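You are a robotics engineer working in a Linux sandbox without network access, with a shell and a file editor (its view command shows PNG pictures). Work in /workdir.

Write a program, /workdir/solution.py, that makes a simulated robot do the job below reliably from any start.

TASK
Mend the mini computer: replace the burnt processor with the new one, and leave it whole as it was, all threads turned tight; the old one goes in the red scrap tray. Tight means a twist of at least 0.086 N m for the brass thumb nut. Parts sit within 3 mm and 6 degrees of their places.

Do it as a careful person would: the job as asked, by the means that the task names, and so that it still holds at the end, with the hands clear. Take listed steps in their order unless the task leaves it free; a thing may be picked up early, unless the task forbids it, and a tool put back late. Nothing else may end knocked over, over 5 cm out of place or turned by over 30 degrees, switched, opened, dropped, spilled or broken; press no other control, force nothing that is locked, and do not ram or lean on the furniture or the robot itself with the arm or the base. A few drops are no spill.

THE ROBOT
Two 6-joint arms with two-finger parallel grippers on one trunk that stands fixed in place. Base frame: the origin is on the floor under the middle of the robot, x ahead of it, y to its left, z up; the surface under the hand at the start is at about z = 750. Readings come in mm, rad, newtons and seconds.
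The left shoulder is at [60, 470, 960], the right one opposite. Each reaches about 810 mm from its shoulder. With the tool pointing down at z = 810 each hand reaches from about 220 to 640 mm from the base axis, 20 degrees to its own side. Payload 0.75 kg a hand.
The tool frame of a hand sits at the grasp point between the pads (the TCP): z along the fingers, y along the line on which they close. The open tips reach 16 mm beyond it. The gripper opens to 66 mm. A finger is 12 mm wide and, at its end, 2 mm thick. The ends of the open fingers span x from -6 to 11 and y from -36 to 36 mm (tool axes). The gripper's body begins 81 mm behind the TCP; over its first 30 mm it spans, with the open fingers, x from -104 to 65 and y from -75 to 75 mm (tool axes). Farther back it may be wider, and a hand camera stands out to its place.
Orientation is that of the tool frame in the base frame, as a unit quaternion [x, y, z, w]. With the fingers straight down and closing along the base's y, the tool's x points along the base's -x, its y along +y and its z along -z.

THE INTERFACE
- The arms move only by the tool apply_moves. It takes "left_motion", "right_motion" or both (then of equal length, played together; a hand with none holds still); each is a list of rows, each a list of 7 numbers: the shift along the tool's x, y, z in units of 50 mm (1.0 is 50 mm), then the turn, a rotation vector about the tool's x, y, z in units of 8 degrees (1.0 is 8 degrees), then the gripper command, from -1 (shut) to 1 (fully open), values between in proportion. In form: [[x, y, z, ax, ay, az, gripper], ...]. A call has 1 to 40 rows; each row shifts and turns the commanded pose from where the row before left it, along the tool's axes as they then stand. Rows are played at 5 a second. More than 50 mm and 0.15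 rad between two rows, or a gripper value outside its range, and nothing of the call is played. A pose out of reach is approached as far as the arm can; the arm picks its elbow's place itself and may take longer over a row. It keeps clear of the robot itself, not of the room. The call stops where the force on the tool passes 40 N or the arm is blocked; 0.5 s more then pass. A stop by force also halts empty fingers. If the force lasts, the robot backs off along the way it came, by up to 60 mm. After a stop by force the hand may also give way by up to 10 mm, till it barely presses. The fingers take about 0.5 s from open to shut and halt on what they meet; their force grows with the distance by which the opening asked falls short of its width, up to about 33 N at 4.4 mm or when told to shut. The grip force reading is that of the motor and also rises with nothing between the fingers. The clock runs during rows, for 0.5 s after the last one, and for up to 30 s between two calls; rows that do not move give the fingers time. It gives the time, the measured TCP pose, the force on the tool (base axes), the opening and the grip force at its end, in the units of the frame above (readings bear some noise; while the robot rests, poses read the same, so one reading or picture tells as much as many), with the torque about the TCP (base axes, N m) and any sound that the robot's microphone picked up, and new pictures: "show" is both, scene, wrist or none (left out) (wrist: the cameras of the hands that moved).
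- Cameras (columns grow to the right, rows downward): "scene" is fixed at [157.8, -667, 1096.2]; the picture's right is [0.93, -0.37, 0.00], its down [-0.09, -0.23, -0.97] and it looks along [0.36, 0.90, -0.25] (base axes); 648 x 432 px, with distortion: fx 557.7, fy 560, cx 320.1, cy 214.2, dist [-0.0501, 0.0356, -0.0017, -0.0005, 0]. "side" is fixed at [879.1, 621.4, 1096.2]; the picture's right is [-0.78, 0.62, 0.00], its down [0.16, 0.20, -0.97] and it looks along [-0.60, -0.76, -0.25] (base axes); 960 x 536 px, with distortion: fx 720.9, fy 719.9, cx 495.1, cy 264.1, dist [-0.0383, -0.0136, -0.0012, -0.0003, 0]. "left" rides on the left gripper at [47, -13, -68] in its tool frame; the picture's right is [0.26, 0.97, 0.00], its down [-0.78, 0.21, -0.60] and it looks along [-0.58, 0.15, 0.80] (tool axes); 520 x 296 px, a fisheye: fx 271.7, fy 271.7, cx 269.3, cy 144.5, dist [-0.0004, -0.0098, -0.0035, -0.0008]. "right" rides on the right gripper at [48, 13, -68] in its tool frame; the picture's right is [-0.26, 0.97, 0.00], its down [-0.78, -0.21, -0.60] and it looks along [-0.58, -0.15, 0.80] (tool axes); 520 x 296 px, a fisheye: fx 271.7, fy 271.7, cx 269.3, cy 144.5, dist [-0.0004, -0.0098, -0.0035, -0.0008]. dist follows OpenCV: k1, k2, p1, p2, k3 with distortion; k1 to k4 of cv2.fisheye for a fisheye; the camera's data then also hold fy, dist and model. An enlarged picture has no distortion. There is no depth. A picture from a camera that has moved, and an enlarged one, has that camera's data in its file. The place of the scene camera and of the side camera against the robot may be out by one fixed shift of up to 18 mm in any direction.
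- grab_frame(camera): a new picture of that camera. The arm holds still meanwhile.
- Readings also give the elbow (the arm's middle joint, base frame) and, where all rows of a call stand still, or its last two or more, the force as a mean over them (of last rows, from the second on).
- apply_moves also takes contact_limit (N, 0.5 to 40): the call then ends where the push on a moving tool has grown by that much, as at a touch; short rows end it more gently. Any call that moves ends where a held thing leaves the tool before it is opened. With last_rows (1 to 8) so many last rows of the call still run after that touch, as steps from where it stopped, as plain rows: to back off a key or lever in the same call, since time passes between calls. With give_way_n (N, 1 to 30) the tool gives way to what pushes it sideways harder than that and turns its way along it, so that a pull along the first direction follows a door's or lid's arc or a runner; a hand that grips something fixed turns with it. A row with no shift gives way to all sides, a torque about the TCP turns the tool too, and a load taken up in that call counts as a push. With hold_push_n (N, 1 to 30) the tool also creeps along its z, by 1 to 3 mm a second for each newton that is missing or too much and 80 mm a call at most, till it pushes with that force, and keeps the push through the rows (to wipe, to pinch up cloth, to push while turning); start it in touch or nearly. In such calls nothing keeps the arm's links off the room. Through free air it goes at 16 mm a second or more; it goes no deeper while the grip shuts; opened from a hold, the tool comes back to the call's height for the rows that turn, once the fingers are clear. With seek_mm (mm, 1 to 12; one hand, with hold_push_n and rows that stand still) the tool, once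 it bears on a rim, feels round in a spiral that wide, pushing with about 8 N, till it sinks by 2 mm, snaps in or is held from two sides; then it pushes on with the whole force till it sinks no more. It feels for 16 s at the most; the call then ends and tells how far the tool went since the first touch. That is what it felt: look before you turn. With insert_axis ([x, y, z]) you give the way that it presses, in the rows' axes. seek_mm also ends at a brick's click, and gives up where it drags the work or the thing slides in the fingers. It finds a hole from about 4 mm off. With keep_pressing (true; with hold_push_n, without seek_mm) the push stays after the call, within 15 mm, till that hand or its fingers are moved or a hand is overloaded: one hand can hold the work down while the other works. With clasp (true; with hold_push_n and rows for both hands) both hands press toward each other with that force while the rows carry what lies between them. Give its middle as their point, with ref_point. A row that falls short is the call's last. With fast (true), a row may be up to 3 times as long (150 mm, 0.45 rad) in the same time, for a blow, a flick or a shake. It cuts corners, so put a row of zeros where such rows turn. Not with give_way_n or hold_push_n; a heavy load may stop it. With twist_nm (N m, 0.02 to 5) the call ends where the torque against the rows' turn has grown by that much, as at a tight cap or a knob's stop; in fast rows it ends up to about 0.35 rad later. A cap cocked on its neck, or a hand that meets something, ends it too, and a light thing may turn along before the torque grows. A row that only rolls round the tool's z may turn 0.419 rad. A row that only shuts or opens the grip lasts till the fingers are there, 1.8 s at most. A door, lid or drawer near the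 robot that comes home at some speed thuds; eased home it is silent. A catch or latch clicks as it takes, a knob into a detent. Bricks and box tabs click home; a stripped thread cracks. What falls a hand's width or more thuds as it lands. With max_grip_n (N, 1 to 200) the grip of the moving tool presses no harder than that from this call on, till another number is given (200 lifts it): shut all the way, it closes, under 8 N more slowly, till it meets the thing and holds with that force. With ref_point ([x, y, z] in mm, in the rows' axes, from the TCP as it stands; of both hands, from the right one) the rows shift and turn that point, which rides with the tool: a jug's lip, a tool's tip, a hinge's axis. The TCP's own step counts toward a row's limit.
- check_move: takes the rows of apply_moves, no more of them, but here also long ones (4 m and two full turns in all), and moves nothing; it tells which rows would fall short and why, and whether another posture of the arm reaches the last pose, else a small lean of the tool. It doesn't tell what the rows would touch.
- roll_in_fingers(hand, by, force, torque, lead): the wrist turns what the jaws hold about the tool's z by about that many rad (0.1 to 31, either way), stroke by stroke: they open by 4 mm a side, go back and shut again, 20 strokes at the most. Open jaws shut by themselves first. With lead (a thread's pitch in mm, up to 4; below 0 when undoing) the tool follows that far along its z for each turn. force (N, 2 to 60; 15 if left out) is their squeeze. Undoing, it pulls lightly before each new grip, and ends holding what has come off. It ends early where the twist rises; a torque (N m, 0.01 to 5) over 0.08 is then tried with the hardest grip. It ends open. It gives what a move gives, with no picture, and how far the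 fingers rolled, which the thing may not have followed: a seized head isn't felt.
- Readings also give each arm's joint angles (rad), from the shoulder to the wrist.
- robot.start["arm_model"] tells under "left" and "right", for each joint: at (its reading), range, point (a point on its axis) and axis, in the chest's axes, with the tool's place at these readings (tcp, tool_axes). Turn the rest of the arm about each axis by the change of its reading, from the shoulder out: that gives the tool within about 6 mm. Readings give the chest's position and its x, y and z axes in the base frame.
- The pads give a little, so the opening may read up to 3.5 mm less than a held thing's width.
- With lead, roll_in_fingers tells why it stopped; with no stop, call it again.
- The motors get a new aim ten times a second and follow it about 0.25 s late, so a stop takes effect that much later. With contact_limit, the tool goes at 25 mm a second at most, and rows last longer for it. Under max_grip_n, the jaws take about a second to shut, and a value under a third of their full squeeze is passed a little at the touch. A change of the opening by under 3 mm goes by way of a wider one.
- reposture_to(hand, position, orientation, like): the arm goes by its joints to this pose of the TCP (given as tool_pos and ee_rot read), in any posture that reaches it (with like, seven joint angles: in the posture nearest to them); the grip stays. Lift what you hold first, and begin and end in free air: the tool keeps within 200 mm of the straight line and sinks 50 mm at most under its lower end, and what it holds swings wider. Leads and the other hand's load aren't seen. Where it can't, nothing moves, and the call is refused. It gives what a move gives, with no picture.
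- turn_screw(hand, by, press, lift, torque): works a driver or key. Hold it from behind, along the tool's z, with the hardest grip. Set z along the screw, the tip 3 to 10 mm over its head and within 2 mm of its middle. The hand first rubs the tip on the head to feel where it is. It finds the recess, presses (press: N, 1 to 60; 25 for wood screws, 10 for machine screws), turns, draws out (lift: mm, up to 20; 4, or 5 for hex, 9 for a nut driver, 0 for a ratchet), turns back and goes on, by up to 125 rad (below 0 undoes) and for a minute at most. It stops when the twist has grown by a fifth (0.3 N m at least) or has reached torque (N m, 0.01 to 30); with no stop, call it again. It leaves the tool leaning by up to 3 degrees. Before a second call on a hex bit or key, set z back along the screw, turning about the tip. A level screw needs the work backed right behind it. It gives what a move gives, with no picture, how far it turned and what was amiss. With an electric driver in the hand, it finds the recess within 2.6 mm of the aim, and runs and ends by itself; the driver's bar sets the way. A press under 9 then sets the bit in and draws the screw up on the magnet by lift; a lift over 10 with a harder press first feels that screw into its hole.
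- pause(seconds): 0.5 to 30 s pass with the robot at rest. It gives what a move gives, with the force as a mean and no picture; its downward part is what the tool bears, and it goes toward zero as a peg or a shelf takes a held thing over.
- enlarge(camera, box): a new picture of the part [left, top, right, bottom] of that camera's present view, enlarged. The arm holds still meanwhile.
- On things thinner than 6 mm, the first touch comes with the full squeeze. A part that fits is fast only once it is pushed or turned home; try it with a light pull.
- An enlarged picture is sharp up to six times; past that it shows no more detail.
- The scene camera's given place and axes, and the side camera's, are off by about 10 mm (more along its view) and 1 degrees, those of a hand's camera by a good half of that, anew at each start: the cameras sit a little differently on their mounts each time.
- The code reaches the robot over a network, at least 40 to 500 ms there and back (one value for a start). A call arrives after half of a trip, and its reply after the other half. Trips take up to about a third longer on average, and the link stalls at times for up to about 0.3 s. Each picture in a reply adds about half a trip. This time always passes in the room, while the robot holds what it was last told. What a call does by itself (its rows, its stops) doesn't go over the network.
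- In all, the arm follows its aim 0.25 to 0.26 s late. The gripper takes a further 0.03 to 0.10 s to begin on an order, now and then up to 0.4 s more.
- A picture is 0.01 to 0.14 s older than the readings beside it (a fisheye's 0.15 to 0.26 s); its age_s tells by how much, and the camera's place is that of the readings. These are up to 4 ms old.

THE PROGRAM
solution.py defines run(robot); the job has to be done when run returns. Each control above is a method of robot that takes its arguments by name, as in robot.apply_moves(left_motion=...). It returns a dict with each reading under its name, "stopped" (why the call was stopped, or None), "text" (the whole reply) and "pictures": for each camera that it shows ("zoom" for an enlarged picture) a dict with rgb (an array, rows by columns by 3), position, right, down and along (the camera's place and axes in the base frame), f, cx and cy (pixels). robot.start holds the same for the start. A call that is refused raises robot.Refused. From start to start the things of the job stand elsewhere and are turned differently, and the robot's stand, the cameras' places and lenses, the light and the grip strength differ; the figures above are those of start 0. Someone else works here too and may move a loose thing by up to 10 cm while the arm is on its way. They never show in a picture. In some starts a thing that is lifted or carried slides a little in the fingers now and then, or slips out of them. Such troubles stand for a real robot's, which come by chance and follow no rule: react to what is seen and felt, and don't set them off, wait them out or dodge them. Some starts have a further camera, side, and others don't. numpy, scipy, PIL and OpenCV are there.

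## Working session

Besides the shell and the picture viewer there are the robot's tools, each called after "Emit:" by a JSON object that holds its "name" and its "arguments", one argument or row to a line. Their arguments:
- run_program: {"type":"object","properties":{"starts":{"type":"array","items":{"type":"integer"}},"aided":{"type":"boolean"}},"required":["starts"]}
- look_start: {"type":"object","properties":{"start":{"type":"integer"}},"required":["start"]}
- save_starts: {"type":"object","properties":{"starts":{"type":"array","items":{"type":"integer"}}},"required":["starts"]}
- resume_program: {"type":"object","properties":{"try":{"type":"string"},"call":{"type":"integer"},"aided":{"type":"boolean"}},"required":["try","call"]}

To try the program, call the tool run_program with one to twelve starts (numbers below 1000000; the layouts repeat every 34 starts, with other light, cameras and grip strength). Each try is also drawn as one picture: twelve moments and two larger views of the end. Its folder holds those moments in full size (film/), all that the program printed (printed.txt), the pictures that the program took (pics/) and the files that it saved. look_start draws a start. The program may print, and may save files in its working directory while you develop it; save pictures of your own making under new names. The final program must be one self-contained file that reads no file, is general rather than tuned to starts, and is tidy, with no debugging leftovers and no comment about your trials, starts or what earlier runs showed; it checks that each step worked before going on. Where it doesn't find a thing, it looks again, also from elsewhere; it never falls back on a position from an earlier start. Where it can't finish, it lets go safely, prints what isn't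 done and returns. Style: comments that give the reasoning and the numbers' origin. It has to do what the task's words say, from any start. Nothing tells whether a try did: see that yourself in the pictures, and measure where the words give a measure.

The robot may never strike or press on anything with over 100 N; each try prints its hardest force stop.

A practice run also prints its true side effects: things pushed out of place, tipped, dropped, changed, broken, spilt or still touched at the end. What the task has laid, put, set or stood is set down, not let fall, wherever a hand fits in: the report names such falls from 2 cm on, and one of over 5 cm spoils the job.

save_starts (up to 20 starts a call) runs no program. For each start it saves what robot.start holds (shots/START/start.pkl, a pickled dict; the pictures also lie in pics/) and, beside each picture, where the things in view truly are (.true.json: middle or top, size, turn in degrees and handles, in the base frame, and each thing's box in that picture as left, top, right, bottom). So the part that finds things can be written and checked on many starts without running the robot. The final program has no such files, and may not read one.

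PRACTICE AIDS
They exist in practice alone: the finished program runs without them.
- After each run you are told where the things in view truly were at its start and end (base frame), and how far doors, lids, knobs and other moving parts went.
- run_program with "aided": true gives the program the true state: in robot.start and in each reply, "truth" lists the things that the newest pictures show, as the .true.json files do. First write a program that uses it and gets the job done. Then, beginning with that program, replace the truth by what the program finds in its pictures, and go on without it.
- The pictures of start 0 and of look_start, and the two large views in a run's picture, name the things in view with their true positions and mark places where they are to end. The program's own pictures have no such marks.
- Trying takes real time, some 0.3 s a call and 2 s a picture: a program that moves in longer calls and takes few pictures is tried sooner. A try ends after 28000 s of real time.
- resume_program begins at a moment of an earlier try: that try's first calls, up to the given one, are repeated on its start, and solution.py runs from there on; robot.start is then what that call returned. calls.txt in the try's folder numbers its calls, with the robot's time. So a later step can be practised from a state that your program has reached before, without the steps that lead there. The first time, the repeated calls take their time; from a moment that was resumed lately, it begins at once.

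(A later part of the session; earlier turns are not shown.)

```bash
cd /workdir; cat src/c_models.py src/d_arm.py
```

```text
# ----------------------------------------------------------------------------
# The shapes of the fingers and of the parts, measured in enlarged pictures (mm)
# ----------------------------------------------------------------------------

TIP = 16.0              # the fingers' ends lie this far beyond the TCP
TIP_X = 2.8             # and their middle this far off the wrist's axis


def fingers(opening):
    """The two fingers, in the tool frame. Each is a hollow wedge that grows wider and thicker toward the hand."""
    shape = Shape(1.0)
    for side in (-1, 1):
        def corner(back, near, outer):
            x = 5 + 0.195 * back if near else -5 - 0.364 * back
            y = 1.8 + 0.444 * back if outer else -0.07 + 0.103 * back
            return np.array([TIP_X + x, side * (opening / 2 + y), TIP - back])

        shape.solid([corner(back, near, outer) for back in (0, 70) for near in (0, 1) for outer in (0, 1)])
        shape.solid([corner(back, 1, outer) + (x, 0, 0) for back, x in ((40, 0), (50, 9), (75, 12), (75, -9))
                     for outer in (0, 1)])
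        shape.line(corner(0, 0, 0), corner(0, 1, 0), "finger")
        shape.line(corner(0, 0, 0), corner(45, 0, 0), "finger")
        shape.line(corner(0, 1, 1), corner(36, 1, 1), "finger")
        apex = np.array([TIP_X - 1.27, corner(17.7, 0, 0)[1] - 0.01 * side, TIP - 17.7])
        for near in (0, 1):
            shape.line(apex, apex + corner(25, near, 0) - corner(0, near, 0), "hollow")
    return shape


# The computer's frame lies on the bench under its middle: x along the case, the blue memory strip toward -y.
CASE = np.array([170.0, 136.0])
RIM, BOARD = 24.0, 16.2
STUD_X, STUD_TOP = 46.0, 65.5
POST, PIN_TOP = (75.0, 22.0), 75.0


def computer():
    """The case and all that is fixed in it."""
    shape = Shape(2.0)
    shape.outline(rectangle(0, 0, *CASE), RIM, "case", 1)
    shape.outline(rectangle(0, 0, *CASE - 6.5), RIM, "case", -1)
    shape.outline(rectangle(0, 0, *CASE), 2.3, "case")
    shape.prism(rectangle(0, 0, *CASE - 1), 3, BOARD - 0.2)
    shape.prism(rectangle(0, -57.9, 68, 1.8), BOARD, 23, top="fittings", sense=1)
    for side in (-1, 1):
        shape.prism(rectangle(side * 83.45, 0, 3.1, CASE[1]), 3, RIM - 0.05)
        shape.prism(rectangle(0, side * 66.45, CASE[0], 3.1), 3, RIM - 0.05)
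        shape.prism(rectangle(side * 30, 55, 40.25, 14.25), BOARD, 22, top="fittings", sense=1)
        for x, y in ((69, 38), (72, -36), (71, -44)):
            shape.rod(side * x, y, 2.92, BOARD, 21.6, top="fittings", sense=1)
        shape.rod(side * STUD_X, 0, 3.4, BOARD, 46)
        shape.rod(side * STUD_X, 0, 1.95, 46, STUD_TOP - 0.7, sides="stud")
    for a, b in CORNERS:
        shape.rod(a * POST[0], b * POST[1], 3.6, BOARD + 2, 68.5, sides="post")
        shape.rod(a * POST[0], b * POST[1], 1.77, 68.5, PIN_TOP - 2)
    shape.paint([patch(0, side * 42, 120, 10, 10) for side in (-1, 1)], BOARD, "green")
    shape.paint(border(*CASE - 3, 12), RIM, "grey")
    shape.spacing = 1.2
    shape.prism(rectangle(0, 0, 43, 43), BOARD, 20.95, foot="socket")
    for quarter in range(4):
        R = turn((0, 0, quarter * np.pi / 2))
        shape.line(R @ (-10, 21.5, 20.95), R @ (10, 21.5, 20.95), "socket")
        for side in (-1, 1):
            shape.line(R @ (side * 11.3, 21.5, 23.2), R @ (side * 18.7, 21.5, 23.2), "socket")
            shape.solid([R @ (side * x, y, z) for x in (11.1, 19) for y, z in ((19.1, 21), (21.5, 21), (19.1, 22), (21.5, 23.2))])
            shape.solid([R @ (side * x, y, z) for x in (22.5, 28) for y, z in ((28.4, 16), (31.4, 16), (28.4, 28), (31.4, 29.7))])
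    return shape


# Each loose part has its frame under its middle, with the axes of the computer when it is in its seat.

def bracket():
    shape = Shape(2.0)
    shape.outline(rectangle(0, 0, 161.8, 56.95), 14, "plate")
    shape.circle(0, 0, 14.3, 26.25, "fan", -1)
    shape.circle(0, 0, 11.6, 8.5, "fan", 1)
    shape.prism(rectangle(0, 0, 54, 54), 0, 10.5)
    for side in (-1, 1):
        shape.prism(rectangle(side * 53.95, 0, 53.9, 56.9), 12, 13.95)
        shape.prism(rectangle(0, side * 27.5, 54, 1.9), 12, 13.95)
    shape.paint([patch(side * 53, 0, 42, 46, 9) for side in (-1, 1)], 14, "grey")
    shape.paint(polygon(0, 0, 18, 12), 12, "dark")
    shape.paint(patch(0, 0, 6, 6, 3), 11.6, "pale")
    shape.spacing = 0.8
    for a, b in CORNERS:
        shape.circle(a * POST[0], b * POST[1], 14, 2.45, "hole")
    return shape


def nut():
    shape = Shape(0.8)
    shape.rod(0, 0, 8.75, 2.8, 11.6, top="top", foot="knurl", sides="knurl")
    shape.circle(0, 0, 11.6, 2.1, "hole")
    shape.rod(0, 0, 4.5, 0, 2.8)
    shape.paint(polygon(0, 0, 6, 12), 11.6, "yellow")
    return shape


def bar():
    shape = Shape(1.5)
    shape.prism(rectangle(0, 0, 107.9, 12), 0.3, 5.5, top="bar", foot="bar")
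    shape.paint(patch(0, 0, 100, 5, 5), 5.6, "blue")
    shape.spacing = 0.8
    for side in (-1, 1):
        shape.circle(side * STUD_X, 0, 6, 3.0, "hole")
    return shape


def sink():
    shape = Shape(2.5)
    shape.prism(rectangle(0, 0, 56.1, 56.1), 0, 21.8, foot="block")
    for fin in np.arange(-7, 8) * 3.91:
        for side in (-1, 1):
            shape.line((fin - 0.5, side * 28.05, 21.85), (fin + 0.5, side * 28.05, 21.85), "block")
            for sense in (-1, 1):
                face = fin + 0.73 * sense
                tag, sense = ("block", 0) if abs(face) > 28 else ("fins", sense * side)
                shape.line((face, side * 8, 21.85), (face, side * 27, 21.85), tag, sense)
    for side in (-1, 1):
        shape.line((-27, side * 7, 21.85), (27, side * 7, 21.85), "block")
    shape.paint(patch(0, 0, 50, 8, 4), 21.9, "grey")
    return shape


MARK = patch(-15.2, -15.2, 2.4, 2.4, 1.2)       # points of a processor's yellow triangle, were it in its first corner


def chip():
    shape = Shape(1.0)
    shape.prism(rectangle(0, 0, 37.25, 37.25), 0, 1.2, top="substrate")
    shape.prism(rectangle(0, 0, 29.6, 29.6), 1, 3.95)
    for quarter in range(4):
        R = turn((0, 0, quarter * np.pi / 2))
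        shape.line(R @ (-12.5, 15.05, 4), R @ (12.5, 15.05, 4), "lid")
    shape.paint(border(34, 34, 4), 1.3, "green")
    shape.paint(patch(0, 0, 12, 12, 4), 4, "grey")
    return shape


def rounded(shape, length, width, z, radius, tag, sense=0):
    """The straight parts of a rectangle with round corners."""
    corners = rectangle(0, 0, length, width)
    for a, b in zip(corners, np.roll(corners, -1, 0)):
        inset = radius * unit(b - a)
        shape.line((*(a + inset), z), (*(b - inset), z), tag, sense)


REST_HEIGHT = 12.0


def rest():
    """The plate that the new processor waits on, raised on a block that it hides."""
    shape = Shape(1.5)
    shape.prism(rectangle(0, 0, 58, 58), 0, 3.4)
    rounded(shape, 59.5, 59.5, 3.5, 7, "rest", 1)
    shape.paint(np.r_[border(51, 51, 6), patch(0, 0, 16, 16, 4)], 3.5, "pale")
    return shape


TRAY, TRAY_FLOOR = np.array([100.0, 85.0, 22.0]), 4.0


def tray():
    shape = Shape(2.0)
    rounded(shape, *TRAY, 10, "rim")
    rounded(shape, *TRAY[:2], 1.5, 10, "foot")
    shape.prism(rectangle(0, 0, *TRAY[:2] - 5), 0, TRAY_FLOOR)
    for side in (-1, 1):
        shape.prism(rectangle(side * (TRAY[0] / 2 - 2), 0, 3, TRAY[1] - 10), 0, TRAY[2] - 0.5)
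        shape.prism(rectangle(0, side * (TRAY[1] / 2 - 2), TRAY[0] - 10, 3), 0, TRAY[2] - 0.5)
    shape.paint(patch(0, 0, *TRAY[:2] - 10, 8), TRAY[2], "red")
    return shape


# ----------------------------------------------------------------------------
# The arms
# ----------------------------------------------------------------------------

FULL_OPENING = 66.0
MOVING_JOINTS = [0, 1, 3, 4, 5, 6]      # the third of the seven readings belongs to no joint
STRAIGHT_ELBOW = 0.2                    # the elbow's reading with the arm stretched out


class Trouble(Exception):
    """A step didn't work out."""


def pointing_down(position, yaw=0.0, pitch=0.0):
    """A tool pose with the fingers down. The camera looks toward the bearing yaw, with pitch more steeply."""
    return pose(position, turn((0, 0, yaw)) @ np.diag([-1.0, 1.0, -1.0]) @ turn((0, pitch, 0)))


def heading(T):
    """The bearing that the camera of a tool at T looks toward."""
    return float(np.arctan2(-T[0, 1], T[1, 1]))


def between(A, B, share):
    """The pose on the straight way from A to B."""
    return pose(A[:3, 3] + share * (B[:3, 3] - A[:3, 3]), A[:3, :3] @ turn(share * turn_of(inv(A) @ B)))


def raised(T, height):
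    return pose((0, 0, height)) @ T


class Chain:
    """The joints of one arm, from robot.start["arm_model"]."""

    def __init__(self, model, chest):
        self.zero = np.array(model["at"])[MOVING_JOINTS]
        self.limits = np.array(model["range"])[MOVING_JOINTS]
        self.points = np.array(model["point"])[MOVING_JOINTS] + chest
        self.axes = unit(np.array(model["axis"])[MOVING_JOINTS])
        self.tool = pose(np.array(model["tcp"]) + chest, turn(turn_of(np.array(model["tool_axes"]).T)))
        self.shoulder = self.points[1]
        self.waist_sense = np.sign(self.axes[0, 2])
        self.roll_sense = np.sign(self.axes[5] @ self.tool[:3, 2])      # 1 if the last joint turns as a screw goes in

    def forward(self, q):
        """The tool's pose, and its rates (shift, turn; base axes) with each joint."""
        M, axes, points = np.eye(4), [], []
        for axis, point, R in zip(self.axes, self.points, turn(self.axes * (q - self.zero)[:, None])):
            axes.append(M[:3, :3] @ axis)
            points.append(apply(M, point))
            M = M @ pose(point - R @ point, R)
        T = M @ self.tool
        return T, np.vstack([np.cross(axes, T[:3, 3] - np.array(points)).T, np.transpose(axes)])

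    def solve(self, T, q):
        """The joint angles near q that give the tool pose T, or None."""
        weight = np.array([1, 1, 1, 200, 200, 200.0])
        q = np.array(q, float)
        for _ in range(60):
            now, J = self.forward(q)
            error = np.r_[T[:3, 3] - now[:3, 3], turn_of(T[:3, :3] @ now[:3, :3].T)] * weight
            if np.linalg.norm(error) < 0.01:
                return q
            J = J * weight[:, None]
            step = np.linalg.solve(J.T @ J + 4 * np.eye(6), J.T @ error)
            q += step * min(1, 0.3 / np.abs(step).max())
            q[2] = max(q[2], STRAIGHT_ELBOW + 0.02)
        return None


class Arm:
    """One arm, moved in true poses: the joints' zero errors and their friction are allowed for here.

    A joint comes to rest short of its aim by sag + band when it went up, by sag - band when it went down.
    Both are learnt from the readings as the arm moves, and added to the rows.
    """

    def __init__(self, robot, side):
        self.robot, self.side = robot, side
        start = robot.start
        self.chain = Chain(start["arm_model"][side], np.array(start["chest position"]))
        self.offsets = np.zeros(6)
        self.opening = FULL_OPENING
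        self.take(start)
        self.aim, self.heading = self.q.copy(), np.zeros(6)
        self.lag = np.c_[np.zeros(6), np.array([3, 12, 4, 4, 4, 3]) * 1e-3]
        self.lag_covariance = np.array([np.diag([s, b]) ** 2 for s, b in zip((2, 8, 5, 4, 4, 4), (1, 5, 2, 1, 1, 1))]) * 1e-6
        self.lens = Picture(start["pictures"][side])
        self.eye = inv(self.read_pose) @ self.lens.told_pose        # the camera in the tool frame
        self.cast = np.zeros(2)

    def take(self, reply):
        """Keeps the readings of a reply."""
        side = self.side
        self.reply = reply
        self.read_pose = pose(reply[side + "_tool_pos"], Rotation.from_quat(reply[side + "_ee_rot"]).as_matrix())
        self.q = np.array(reply[side + "_joint angles"])[MOVING_JOINTS]
        self.gap = reply[side + "_finger_gap"]
        return reply

    @property
    def T(self):
        return self.chain.forward(self.q + self.offsets)[0]

    @property
    def camera(self):
        return self.T @ self.eye

    def bearing(self, point):
        return float(np.arctan2(*(point[:2] - self.chain.shoulder[:2])[::-1]))

    def distance(self, points):
        return np.linalg.norm(np.asarray(points)[..., :2] - self.chain.shoulder[:2], axis=-1)

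    def twist(self, T):
        """How far the wrist is rolled from its middle with the tool at T."""
        return wrap(heading(T) - self.bearing(T[:3, 3]))

    def joints_for(self, T, near=None):
        """The readings at which the tool is truly at T, or None where the arm can't get there with room to spare."""
        if near is None:
            waist, roll = self.chain.waist_sense * self.bearing(T[:3, 3]), -self.chain.roll_sense * self.twist(T)
            near = np.array([waist, 0.3, 1.3, 0, 1.3, roll])        # elbow up, hand down
        q = self.chain.solve(T, near + self.offsets)
        if q is None:
            return None
        q = q - self.offsets
        inside = np.all((q > self.chain.limits[:, 0] + 0.04) & (q < self.chain.limits[:, 1] - 0.04))
        return q if inside and q[2] > STRAIGHT_ELBOW + 0.12 else None

    def line(self, goals, speed):
        """Joint readings, one set a row, along straight lines through the goals; speed in mm a second."""
        poses = [self.T, *goals]
        steps = np.array([gap_between(A, B) for A, B in zip(poses, poses[1:])])
        rows = np.maximum(np.linalg.norm(steps[:, :3], axis=1) / (speed / 5), np.linalg.norm(steps[:, 3:], axis=1) / 0.12)
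        ends = np.r_[0, np.cumsum(rows + 1e-6)]
        path = [self.q]
        for place in np.interp(np.linspace(0, ends[-1], int(ends[-1]) + 2)[1:], ends, np.arange(len(poses))):
            k = min(int(place), len(goals) - 1)
            T = between(poses[k], poses[k + 1], place - k)
            path.append(self.joints_for(T, path[-1]))
            if path[-1] is None:
                raise Trouble(f"the {self.side} arm can't reach {T[:3, 3].round()}")
        return path[1:]

    def follow(self, path, rest=1, touching=False, **options):
        """Plays a path of joint readings. Returns why the arm was stopped, or None."""
        aims, place, heading = [self.aim], self.q.copy(), self.heading.copy()
        moved = np.zeros(6, bool)
        for q in path:
            going = np.abs(q - place) > 0.0007          # half a step of the joints' encoders
            fresh = np.where(going, np.sign(q - place), heading)
            lag = self.lag[:, 0] + self.lag[:, 1] * fresh
            if np.any((fresh != heading)[:3]) and len(path) > 1 and len(aims) == 1:
                aims.append(np.where(fresh != heading, place + lag, aims[-1]))      # take up the slack first
            heading, moved, place = fresh, moved | going, np.where(going, q, place)
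            aims.append(np.where(going, q + lag, aims[-1]))
        before, self.aim, self.heading = self.q, aims[-1], heading
        stopped = self.play([self.chain.forward(aim)[0] for aim in aims], rest, **options)
        if not stopped and not touching:
            self.learn(moved, np.abs(self.q - before))
        return stopped

    def play(self, poses, rest, **options):
        rows = []
        for A, B in zip(poses, poses[1:]):
            step = gap_between(A, B)
            count = int(np.ceil(max(np.linalg.norm(step[:3]) / 48, np.linalg.norm(step[3:]) / 0.145, 1e-6)))
            for k in range(count):
                rows.append(self.row(gap_between(between(A, B, k / count), between(A, B, (k + 1) / count))))
        rows += [self.row()] * rest
        for first in range(0, len(rows), 40):
            stopped = self.run(rows[first:first + 40], **options)
            if stopped:
                return stopped
        return None

    def row(self, step=np.zeros(6)):
        return [float(x) for x in (*step[:3] / 50, *step[3:] / (8 * DEG), 2 * self.opening / FULL_OPENING - 1)]

    def learn(self, moved, travel):
        """A Kalman step for the sag and the band of each joint that moved."""
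        for j in range(6):
            P = self.lag_covariance[j]
            P += np.diag([0.0007 ** 2 + (0.02 * travel[1:3].sum() * (j in (1, 2))) ** 2, (0.003 * travel[j]) ** 2])
            if moved[j]:
                h = np.array([1, self.heading[j]])
                gain = P @ h / (h @ P @ h + 0.002 ** 2)
                self.lag[j] += gain * (self.aim[j] - self.q[j] - h @ self.lag[j])
                P -= np.outer(gain, h @ P)
        self.lag[:, 1] = np.clip(self.lag[:, 1], 0.001, 0.03)

    def lose_aim(self):
        """A stop sets the aim to about where the arm stands; what is left over shows as a new sag."""
        self.aim, self.heading = self.q.copy(), np.zeros(6)
        self.lag_covariance[:, 0, 0] += 0.006 ** 2

    def move(self, *goals, speed=150, **options):
        self.insist(self.follow(self.line(goals, speed), **options))

    def settle(self, goal, beside, above, tries=3, **options):
        """Friction leaves the tool a millimetre or two off, differently each time: moves until the readings are near."""
        for _ in range(tries):
            self.move(goal, speed=50, **options)
            off = self.T[:3, 3] - goal[:3, 3]
            if np.hypot(*off[:2]) < beside and abs(off[2]) < above:
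                break

    def bear_down(self, goal):
        """Lowers the tool past the goal until something holds it up. Returns how far above the goal that is."""
        for depth in (2.5, 5, 8, 11):       # the arm gives 1 to 3 N for each millimetre
            self.move(raised(goal, -depth), speed=25, touching=True)
            height = self.T[2, 3] - goal[2, 3]
            if height > 1.5 - depth and (height < 0.8 or depth > 3):
                break
        return height

    def insist(self, stopped):
        if stopped:
            raise Trouble(f"the {self.side} arm was stopped: {stopped}")

    def run(self, rows, **options):
        reply = self.take(self.robot.apply_moves(**{self.side + "_motion": rows}, **options))
        stopped = reply["stopped"] or ("out of reach" if "out of reach" in reply["text"] else None)
        if stopped:
            self.lose_aim()
        return stopped

    def grip(self, opening):
        self.opening = float(np.clip(opening, 0, FULL_OPENING))
        self.run([self.row()])

    def roll(self, angle, rate=0.41, **options):
        """Turns the last joint alone to this angle (growing as a screw goes in), at most by rate a row."""
        angle -= self.chain.roll_sense * self.aim[5]
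        count = int(np.ceil(abs(angle) / rate))
        self.aim[5] += self.chain.roll_sense * angle
        return self.run([self.row(np.r_[0, 0, 0, 0, 0, angle / count]) for _ in range(count)] + [self.row()], **options)

    @property
    def rolled(self):
        return self.chain.roll_sense * self.q[5]
```

```bash
cd /workdir; cat src/e_things.py src/f_looking.py
```

```text
# ----------------------------------------------------------------------------
# The things of the job, and where they are believed to be
# ----------------------------------------------------------------------------

class Thing:
    """A thing lies on its own, or rides on a carrier: the computer or a hand."""

    def __init__(self, name, shape, size, period, alike=None):
        self.name, self.shape, self.size = name, shape, np.array(size, float)
        self.period = period            # its outline is the same when turned by this
        self.alike = alike              # a turn that only a close look tells apart
        self.carrier = self.local = None

    @property
    def known(self):
        return self.local is not None and (not isinstance(self.carrier, Thing) or self.carrier.known)

    @property
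    def T(self):
        return self.local if self.carrier is None else self.carrier.T @ self.local

    @property
    def middle(self):
        return apply(self.T, (0, 0, self.size[2] / 2))

    def put(self, T, carrier=None):
        self.carrier, self.local = carrier, T if carrier is None else inv(carrier.T) @ T

    def underside(self):
        points = patch(0, 0, *self.size[:2], 15)
        return np.c_[points, np.zeros(len(points))]


class Part(Thing):
    """A part of the computer. It is gripped across its y.

    seat: its place in the computer.        grip: where the middle of the fingertips goes (x, z).
    catch: the height over the seat at which it first meets its pins or guides.
    play: how far to the side it may then be.       stops: the height down to which it slides.
    """

    def __init__(self, name, shape, size, period, seat, grip, opening, catch, play, stops=0.0):
        super().__init__(name, shape, size, period)
        self.seat, self.grip, self.opening = flat(*seat), grip, opening
        self.catch, self.play, self.stops = catch, play, stops

    @property
    def round(self):
        return self.period < 0.5

    def fits(self, gap):
        """Whether the fingers' opening tells that they hold it; their pads give by up to 3.5 mm."""
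        return self.size[1] - 3.6 < gap < self.size[1] + 1.2


class Bench:
    """A map of where the bare wood of the bench has been seen."""

    PITCH = 4.0

    def __init__(self):
        self.height = 750.0
        self.x, self.y = np.meshgrid(np.arange(160, 720, self.PITCH), np.arange(-400, 800, self.PITCH), indexing="ij")
        self.wood = np.zeros(self.x.shape, np.float32)
        self.beyond = np.zeros(self.x.shape, bool)

    def note(self, view, anew=False):
        """One view of bare wood is proof, unless things may have been moved since (anew)."""
        seen = view.plan(view.picture.tint("wood"), self.x, self.y, self.height)
        seen[np.hypot(self.x - view.camera[0, 3], self.y - view.camera[1, 3]) > 400] = np.nan
        self.wood = np.where(np.isnan(seen), self.wood, seen) if anew else np.fmax(self.wood, seen)

    def under(self, thing, margin):
        local = apply(inv(level(thing.T)), np.stack([self.x, self.y, 0 * self.x], -1))
        return np.all(np.abs(local[..., :2]) < thing.size[:2] / 2 + margin, -1)

    def find_edge(self):
        """A wooden stool may stand before the bench: all that is nearer than its straight edge is ruled out."""
        wood = ndimage.uniform_filter(self.wood, 5) > 0.5
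        columns = wood.any(0)
        x, y = self.x[wood.argmax(0), 0][columns], self.y[0, columns]
        slopes = np.linspace(-0.3, 0.3, 61)
        offsets = x - slopes[:, None] * y
        votes = (np.abs(offsets[:, :, None] - offsets[:, None]) < 5).sum(2)
        slope, column = np.unravel_index(votes.argmax(), votes.shape)
        self.beyond = self.x < offsets[slope, column] + slopes[slope] * self.y

    def room(self, obstacles):
        """A function that tells how far points are inside the bare bench (below 0: outside). Obstacles: (thing, margin)."""
        free = (ndimage.uniform_filter(self.wood, 3) > 0.5) & ~self.beyond
        for thing, margin in obstacles:
            free &= ~self.under(thing, margin)
        free = np.pad(free, 1)
        room = (ndimage.distance_transform_edt(free) - ndimage.distance_transform_edt(~free)) * self.PITCH

        def room_at(points):
            cells = np.round((points[..., :2] - (self.x[0, 0], self.y[0, 0])) / self.PITCH).astype(int) + 1
            return room[tuple(np.moveaxis(np.clip(cells, 0, np.array(room.shape) - 1), -1, 0))]

        return room_at


def hand_points(opening):
    """Points on the outside of the hand, in the tool frame: the camera, the body and the fingers."""
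    layers = [(patch(50, 0, 40, 70, 18), -55), (patch(-20, 0, 170, 150, 22), -81)]
    for back in (0, 12, 25, 50, 75):
        layers.append((patch(TIP_X - 0.085 * back, 0, 10 + 0.56 * back, opening + 4 + 0.9 * back, 25), TIP - back))
    return np.vstack([np.c_[points, np.full(len(points), z)] for points, z in layers])


class Scene:
    """The arms and the things, and the ways that lead over them."""

    def __init__(self, robot):
        self.robot, self.bench = robot, Bench()
        self.left, self.right = Arm(robot, "left"), Arm(robot, "right")
        self.computer = Thing("the computer", computer(), (*CASE, PIN_TOP), np.pi, np.pi)
        self.rest = Thing("the chip rest", rest(), (60, 60, REST_HEIGHT), np.pi / 2)
        self.tray = Thing("the scrap tray", tray(), TRAY, np.pi, np.pi / 2)
        self.bracket = Part("the fan bracket", bracket(), (162, 57, 14), np.pi, (0, 0, 57), (5, 6), 66, 6, 1.3)
        # A nut is gripped on the wrist's axis, and it rests on its thread until it is turned.
        self.nuts = [Part("a thumb nut", nut(), (17.5, 17.5, 11.6), 10 * DEG, (x, 0, 53), (-TIP_X + 0.5, 4.5), 28, 12.5, 1.0, 4.2)
                     for x in (-STUD_X, STUD_X)]
        # The bar is gripped off its middle, so that the camera sees both of its holes.
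        self.bar = Part("the clamp bar", bar(), (108, 11.9, 6), np.pi, (0, 0, 47), (-10, 2), 26, 18.5, 1.1)
        self.sink = Part("the heat sink", sink(), (56, 56.1, 22), np.pi, (0, 0, 25), (0, 9), 66, 7, 1.8)
        self.old, self.new = (Part(f"the {which} processor", chip(), (37.4, 37.4, 4.4), np.pi / 2, (0, 0, 21), (0, 0), 48, 2.5, 1.0)
                              for which in ("burnt", "new"))
        for part in (self.bracket, *self.nuts, self.bar, self.sink, self.old):
            part.carrier, part.local = self.computer, part.seat
        self.things = [self.computer, self.bracket, *self.nuts, self.bar, self.sink, self.old, self.new, self.rest, self.tray]

    def load(self, arm):
        return next((thing for thing in self.things if thing.carrier is arm), None)

    def standing(self, *but):
        return [thing for thing in self.things if thing.known and thing.carrier is None and thing not in but]

    def headroom(self, arm, T, floor, margin=15, gap=12):
        """How far the tool must rise from T for the hand and its load to pass gap above all within margin of them."""
        load = self.load(arm)
        points = hand_points(load.opening if load else arm.opening)
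        if load:
            points = np.vstack([points, apply(load.local, load.underside())])
        points = apply(T, points)
        blocks = [(thing.T, thing.size) for thing in self.standing(self.computer)]
        if self.computer.known:
            blocks += [(self.computer.T, (*CASE, 32)), (self.computer.T, (162, 57, PIN_TOP))]   # high only along its middle
        rise = self.bench.height + floor - points[:, 2].min()
        for where, size in blocks:
            local = apply(inv(level(where)), points)
            over = np.all(np.abs(local[:, :2]) < np.array(size[:2]) / 2 + margin, 1)
            if over.any():
                rise = max(rise, size[2] + gap - local[over, 2].min())
        return rise

    def travel(self, arm, goal, speed=190):
        """Up, over and down to the goal, swinging round the shoulder. A load is carried low, so that it can't fall far."""
        end = arm.joints_for(goal)
        if end is None:
            raise Trouble(f"the {arm.side} arm can't reach {goal[:3, 3].round()}")
        start, distance = arm.T, np.linalg.norm(goal[:2, 3] - arm.T[:2, 3])
        count = int(max(distance / 15, np.abs(end - arm.q).max() / 0.1)) + 2
        poses = [arm.chain.forward(q + arm.offsets)[0] for q in np.linspace(arm.q, end, count)]
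        for T, height in zip(poses, np.linspace(start[2, 3], goal[2, 3], count)):
            T[2, 3] = min(height, T[2, 3])
            T[2, 3] += max(0, self.headroom(arm, T, 22 if self.load(arm) else 40))
        heights = np.array([T[2, 3] for T in poses])
        apart = np.abs(np.arange(count) - np.arange(count)[:, None]) * max(distance / count, 5)
        for T, height in zip(poses, (heights - 0.7 * apart).max(1)):
            T[2, 3] = height
            inward = 8 * unit(arm.chain.shoulder[:2] - T[:2, 3])
            while arm.distance(T[:3, 3]) > 450 and arm.joints_for(raised(T, 3)) is None:
                T[:2, 3] += inward      # higher up the arm doesn't reach as far
        arm.move(*poses, goal, speed=speed)

    def withdraw(self, arm):
        """Up and to its own side, out of the other arm's way."""
        arm.opening = FULL_OPENING if self.load(arm) is None else arm.opening
        self.travel(arm, pointing_down((340, 0.9 * arm.chain.shoulder[1], self.bench.height + 270)), 260)


# ----------------------------------------------------------------------------
# Looking with a hand's camera
# ----------------------------------------------------------------------------

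SURE = 0.56     # share of a shape's edges found: a right fit finds 0.7 or more, a wrong one under 0.45


class Looking(Scene):
    def view(self, arm, point=None, half=148):
        """An enlarged picture round a point, or of all that shows between the fingers."""
        middle = np.array([arm.lens.width, arm.lens.height]) / 2
        pixel = middle if point is None else arm.lens.project(apply(inv(arm.camera), point))
        pixel = np.clip(pixel, half, 2 * middle - half)
        box = [int(x) for x in (*(pixel - half), *(pixel + half))]
        picture = Picture(self.robot.enlarge(camera=arm.side, box=box)["pictures"]["zoom"], arm.cast)
        return View(picture, arm.camera, [(fingers(arm.gap), arm.T, 1.0)])

    def overview(self, arm):
        picture = Picture(self.robot.grab_frame(camera=arm.side)["pictures"][arm.side], arm.cast)
        return View(picture, arm.camera, [(fingers(arm.gap), arm.T, 1.0)])

    def behind(self, view, *but):
        """The view, with all known things but these as hiding what lies behind them."""
        others = [thing for thing in self.things if thing.known and thing not in but and thing.carrier not in but]
        return View(view.picture, view.camera, view.hiders + [(thing.shape, thing.T, 0.5) for thing in others])

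    def whole(self, thing, but=()):
        """A thing's shape together with what rides on it."""
        shape = copy.deepcopy(thing.shape)
        for part in self.things:
            if part.carrier is thing:
                shape.add(part.shape, part.local, () if part in but else ("plate", "fan", "block", "substrate", "lid"))
        return shape

    def fit(self, view, thing, T, shift, angle, but=()):
        """Fits a thing to a view near T; shift (mm) and angle (degrees) tell how near."""
        fit = locate([self.behind(view, thing)], self.whole(thing, but), T, spread(shift, angle))
        fit.good = fit.score > SURE and fit.count >= 40
        return fit

    def spot(self, view, thing, but=()):
        """Fits a thing near its last pose, and keeps the result if it is good. What it rests on tells how it can lie."""
        if thing.carrier is None:
            guesses = [(level(thing.T), (3, 3, 1.5), (0.6, 0.6, 2)), (thing.T, (7, 7, 4), (3, 3, 6))]
        elif thing.carrier is self.computer:
            guesses = [(self.computer.T @ level(thing.local), (1, 1, 1.2), (1, 1, 1.5)), (thing.T, 3.5, 6)]
        else:
            # Flat pads leave a thing free only to slide and to turn between them.
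            up = unit(thing.local[:3, 2] * (1, 0, 1))
            across = np.array([0, np.copysign(1, thing.local[1, 1]), 0])
            T = thing.carrier.T @ pose(thing.local[:3, 3] * (1, 0, 1), np.c_[np.cross(across, up), across, up])
            guesses = [(T, (2.5, 0.4, 2.5), (0.7, 5, 0.5)), (T, (6, 1, 6), (3, 14, 2))]
        for guess in guesses:
            fit = self.fit(view, thing, *guess, but)
            if fit.good:
                thing.put(fit.T, thing.carrier)
                return True
        return False

    def see(self, arm, *things):
        """Looks at things close to the hand, and tells whether all of them were where they were expected."""
        view = self.view(arm)
        return all([self.spot(view, thing, things) for thing in things])

    def marked_corner(self, view, part):
        """Which corner of a processor (0 to 3) bears the yellow triangle, or None if that doesn't show clearly."""
        yellow = []
        for quarter in range(4):
            points = apply(part.T @ flat(0, 0, 4.4, quarter * np.pi / 2), np.c_[MARK, np.zeros(len(MARK))])
            pixels = view.picture.project(apply(inv(view.camera), points))
            yellow.append(-np.median(view.picture.sample(pixels[None], view.picture.shades()[1] - view.picture.shades()[2] / 2)))
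        second, first = np.sort(yellow)[-2:]
        return int(np.argmax(yellow)) if first - second > 0.15 else None

    def viewpoint(self, arm, point, distance, swing=0.0, pitch=0.0):
        """A tool pose whose camera has the point that far away, just above the fingertips in its picture."""
        way = distance * unit(np.array([10, 0, TIP]) - arm.eye[:3, 3])
        for lean in pitch - np.arange(0, 70, 5) * DEG:      # the farther the point, the more the hand leans out
            T = pointing_down(point, arm.bearing(point) + swing, lean) @ pose(-arm.eye[:3, 3] - way)
            T = raised(T, max(0, self.headroom(arm, T, 45, gap=20)))
            if arm.distance(T[:3, 3]) > 240 and arm.joints_for(raised(T, 15)) is not None:
                return T
        raise Trouble(f"the {arm.side} hand can't get a view of {np.round(point)}")

    def gaze(self, arm, *aim):
        self.travel(arm, self.viewpoint(arm, *aim), 260)

    def learn_eye(self, arm):
        """The camera sits differently on its mount each time: the fingers, whose shape is known, tell how."""
        for opening in (50, 40, 58):
            arm.grip(opening)
            x = int(arm.lens.project(apply(inv(arm.eye), (TIP_X, 0, TIP)))[0])
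            zoom = self.robot.enlarge(camera=arm.side, box=[x - 150, 10, x + 150, arm.lens.height])
            view = View(Picture(zoom["pictures"]["zoom"]), arm.eye)
            fit = locate([view], fingers(opening), np.eye(4), spread((6, 6, 11), 0.6, arm.eye))
            if fit.score > SURE:
                arm.eye = inv(fit.T) @ arm.eye
                break
            arm.move(pose((0, 0.1 * arm.chain.shoulder[1], 0)) @ arm.T)     # against another background
        else:
            raise Trouble(f"the {arm.side} camera doesn't show the fingers")
        # The fingers are a colourless grey, so their shade in the first picture is the camera's colour cast.
        pixels = patch(arm.lens.width / 2, arm.lens.height / 2, arm.lens.width - 9, arm.lens.height - 9, 6)
        grey = fingers(FULL_OPENING).hides(arm.eye[:3, 3], apply(arm.eye, 200 * arm.lens.rays(pixels)), -2)
        arm.cast = np.array([np.median(arm.lens.sample(pixels[None, grey], shade)) for shade in arm.lens.shades()[:2]])
        arm.opening = FULL_OPENING

    def calibrate(self, arm, doubt, anchored=False):
        """Finds the joints' zero errors (doubt: their size in degrees) from five views of the level computer.

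        With anchored, the computer keeps the place that the other arm has found, so both arms agree on it.
        """
        start, first, sights = arm.offsets, level(self.computer.T), []
        hold = np.array([3, 3, 1, DEG] if anchored else [100, 100, 2, 1])

        def errors(x):
            misses = [gap_between(arm.chain.forward(q + x[:6])[0], nudge(first, np.r_[x[6:9], 0, 0, x[9]]) @ inv(seen))
                      / np.repeat([1, 0.25 * DEG], 3) for q, seen in sights]       # what one view is good for
            return np.concatenate([(x[:6] - start) / (doubt * DEG), x[6:] / hold, *misses])

        for distance, swing, pitch in ((290, 0, 0), (230, 50, 10), (230, -55, -12), (180, 0, -15), (170, -10, 12), (210, 25, 0), (210, -25, 0)):
            self.gaze(arm, self.computer.middle, distance, swing * DEG, pitch * DEG)
            off = doubt / 1.3 if not sights else 1 if len(sights) == 1 else 0.6
            fit = self.fit(self.view(arm, self.computer.middle), self.computer, self.computer.T, off * np.array([7, 7, 4]), off * np.array([1.3, 1.3, 2]))
            if not fit.good:
                self.find(arm, self.computer)
                first, sights = level(self.computer.T), []
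                continue
            sights.append((arm.q, inv(arm.T) @ fit.T))
            x = least_squares(errors, np.r_[arm.offsets, np.zeros(4)], x_scale="jac").x
            arm.offsets = x[:6]
            self.computer.put(nudge(first, np.r_[x[6:9], 0, 0, x[9]]))
            if len(sights) == 5:
                break
        if len(sights) < 4 or errors(x)[10:].std() > 1.2:
            raise Trouble(f"the {arm.side} hand's views of the computer don't agree")
        self.bench.height = self.computer.T[2, 3]

    def hunt(self, arm, view, thing, centre, reach, doubt=1.0, least=0.45):
        """Seeks a thing in a view by its colours, and makes sure of it by its edges."""
        base = self.bench.height + (REST_HEIGHT / 2 if thing is self.new else 0)
        spots = self.whole(thing).top_spots()
        if thing is not self.new:
            around = border(*thing.size[:2] + 22, 10)
            spots.append(("wood", np.c_[around, np.zeros(len(around))]))
        for T, _ in search(self.behind(view, thing), spots, base, centre, reach, thing.size[0], thing.period, least):
            if thing.known:
                T = T @ flat(0, 0, 0, thing.period * round(wrap(yaw_of(thing.T) - yaw_of(T)) / thing.period))
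            middle = apply(T, (0, 0, thing.size[2] / 2))
            half = np.clip(0.9 * arm.lens.f[0] * thing.size[0] / np.linalg.norm(middle - view.camera[:3, 3]), 40, 148)
            close = self.view(arm, middle, half)
            turns = (0, thing.alike) if thing.alike else (0,)
            fits = [self.fit(close, thing, T @ flat(0, 0, 0, yaw), doubt * np.array([4, 4, 5]), (doubt, doubt, 5)) for yaw in turns]
            fit = max(fits, key=lambda fit: fit.score)
            if fit.good and fit.score > 0.65:
                thing.put(fit.T)
                return True
        return False

    def find(self, arm, thing, doubt=1.0):
        """Looks for a thing on the bench: round its last place, then all over the arm's side."""
        small = thing.size[1] < 58
        places = [(x, np.sign(arm.chain.shoulder[1]) * y) for y in (70, 250, -60, 430) for x in (420, 330, 510)]
        if thing.known:
            places = [thing.T[:2, 3] + step for step in [(0, 0), *polygon(0, 0, 95, 6)]] + places
        for place in places:
            try:
                self.gaze(arm, np.r_[place, self.bench.height], 260 if small else 370, 0, 10 * DEG)
            except Trouble:
                continue
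            if self.hunt(arm, self.view(arm) if small else self.overview(arm), thing, place, 170 if small else 280, doubt):
                return
        raise Trouble(f"{thing.name} is nowhere to be seen")

    def survey(self, arm):
        """Finds the chip rest and the tray, and maps the bare bench."""
        x, y = self.computer.T[:2, 3]
        views = []
        for place in ((x - 90, y - 90), (x - 90, y + 170), (x + 40, y + 120), (460, 450), (330, 480)):
            self.gaze(arm, np.r_[place, self.bench.height], 380, 0, 20 * DEG)
            views.append(self.overview(arm))
            for thing in (self.rest, self.tray):
                if not thing.known:
                    self.hunt(arm, views[-1], thing, place, 260, least=0.78)
        if not self.rest.known:
            self.find(arm, self.rest)
        self.new.put(raised(level(self.rest.T), REST_HEIGHT))
        for view in views:
            self.bench.note(view)
        for thing in self.standing():
            self.bench.wood[self.bench.under(thing, 14)] = 1        # with the strip that it hides or shades
        self.bench.find_edge()
```

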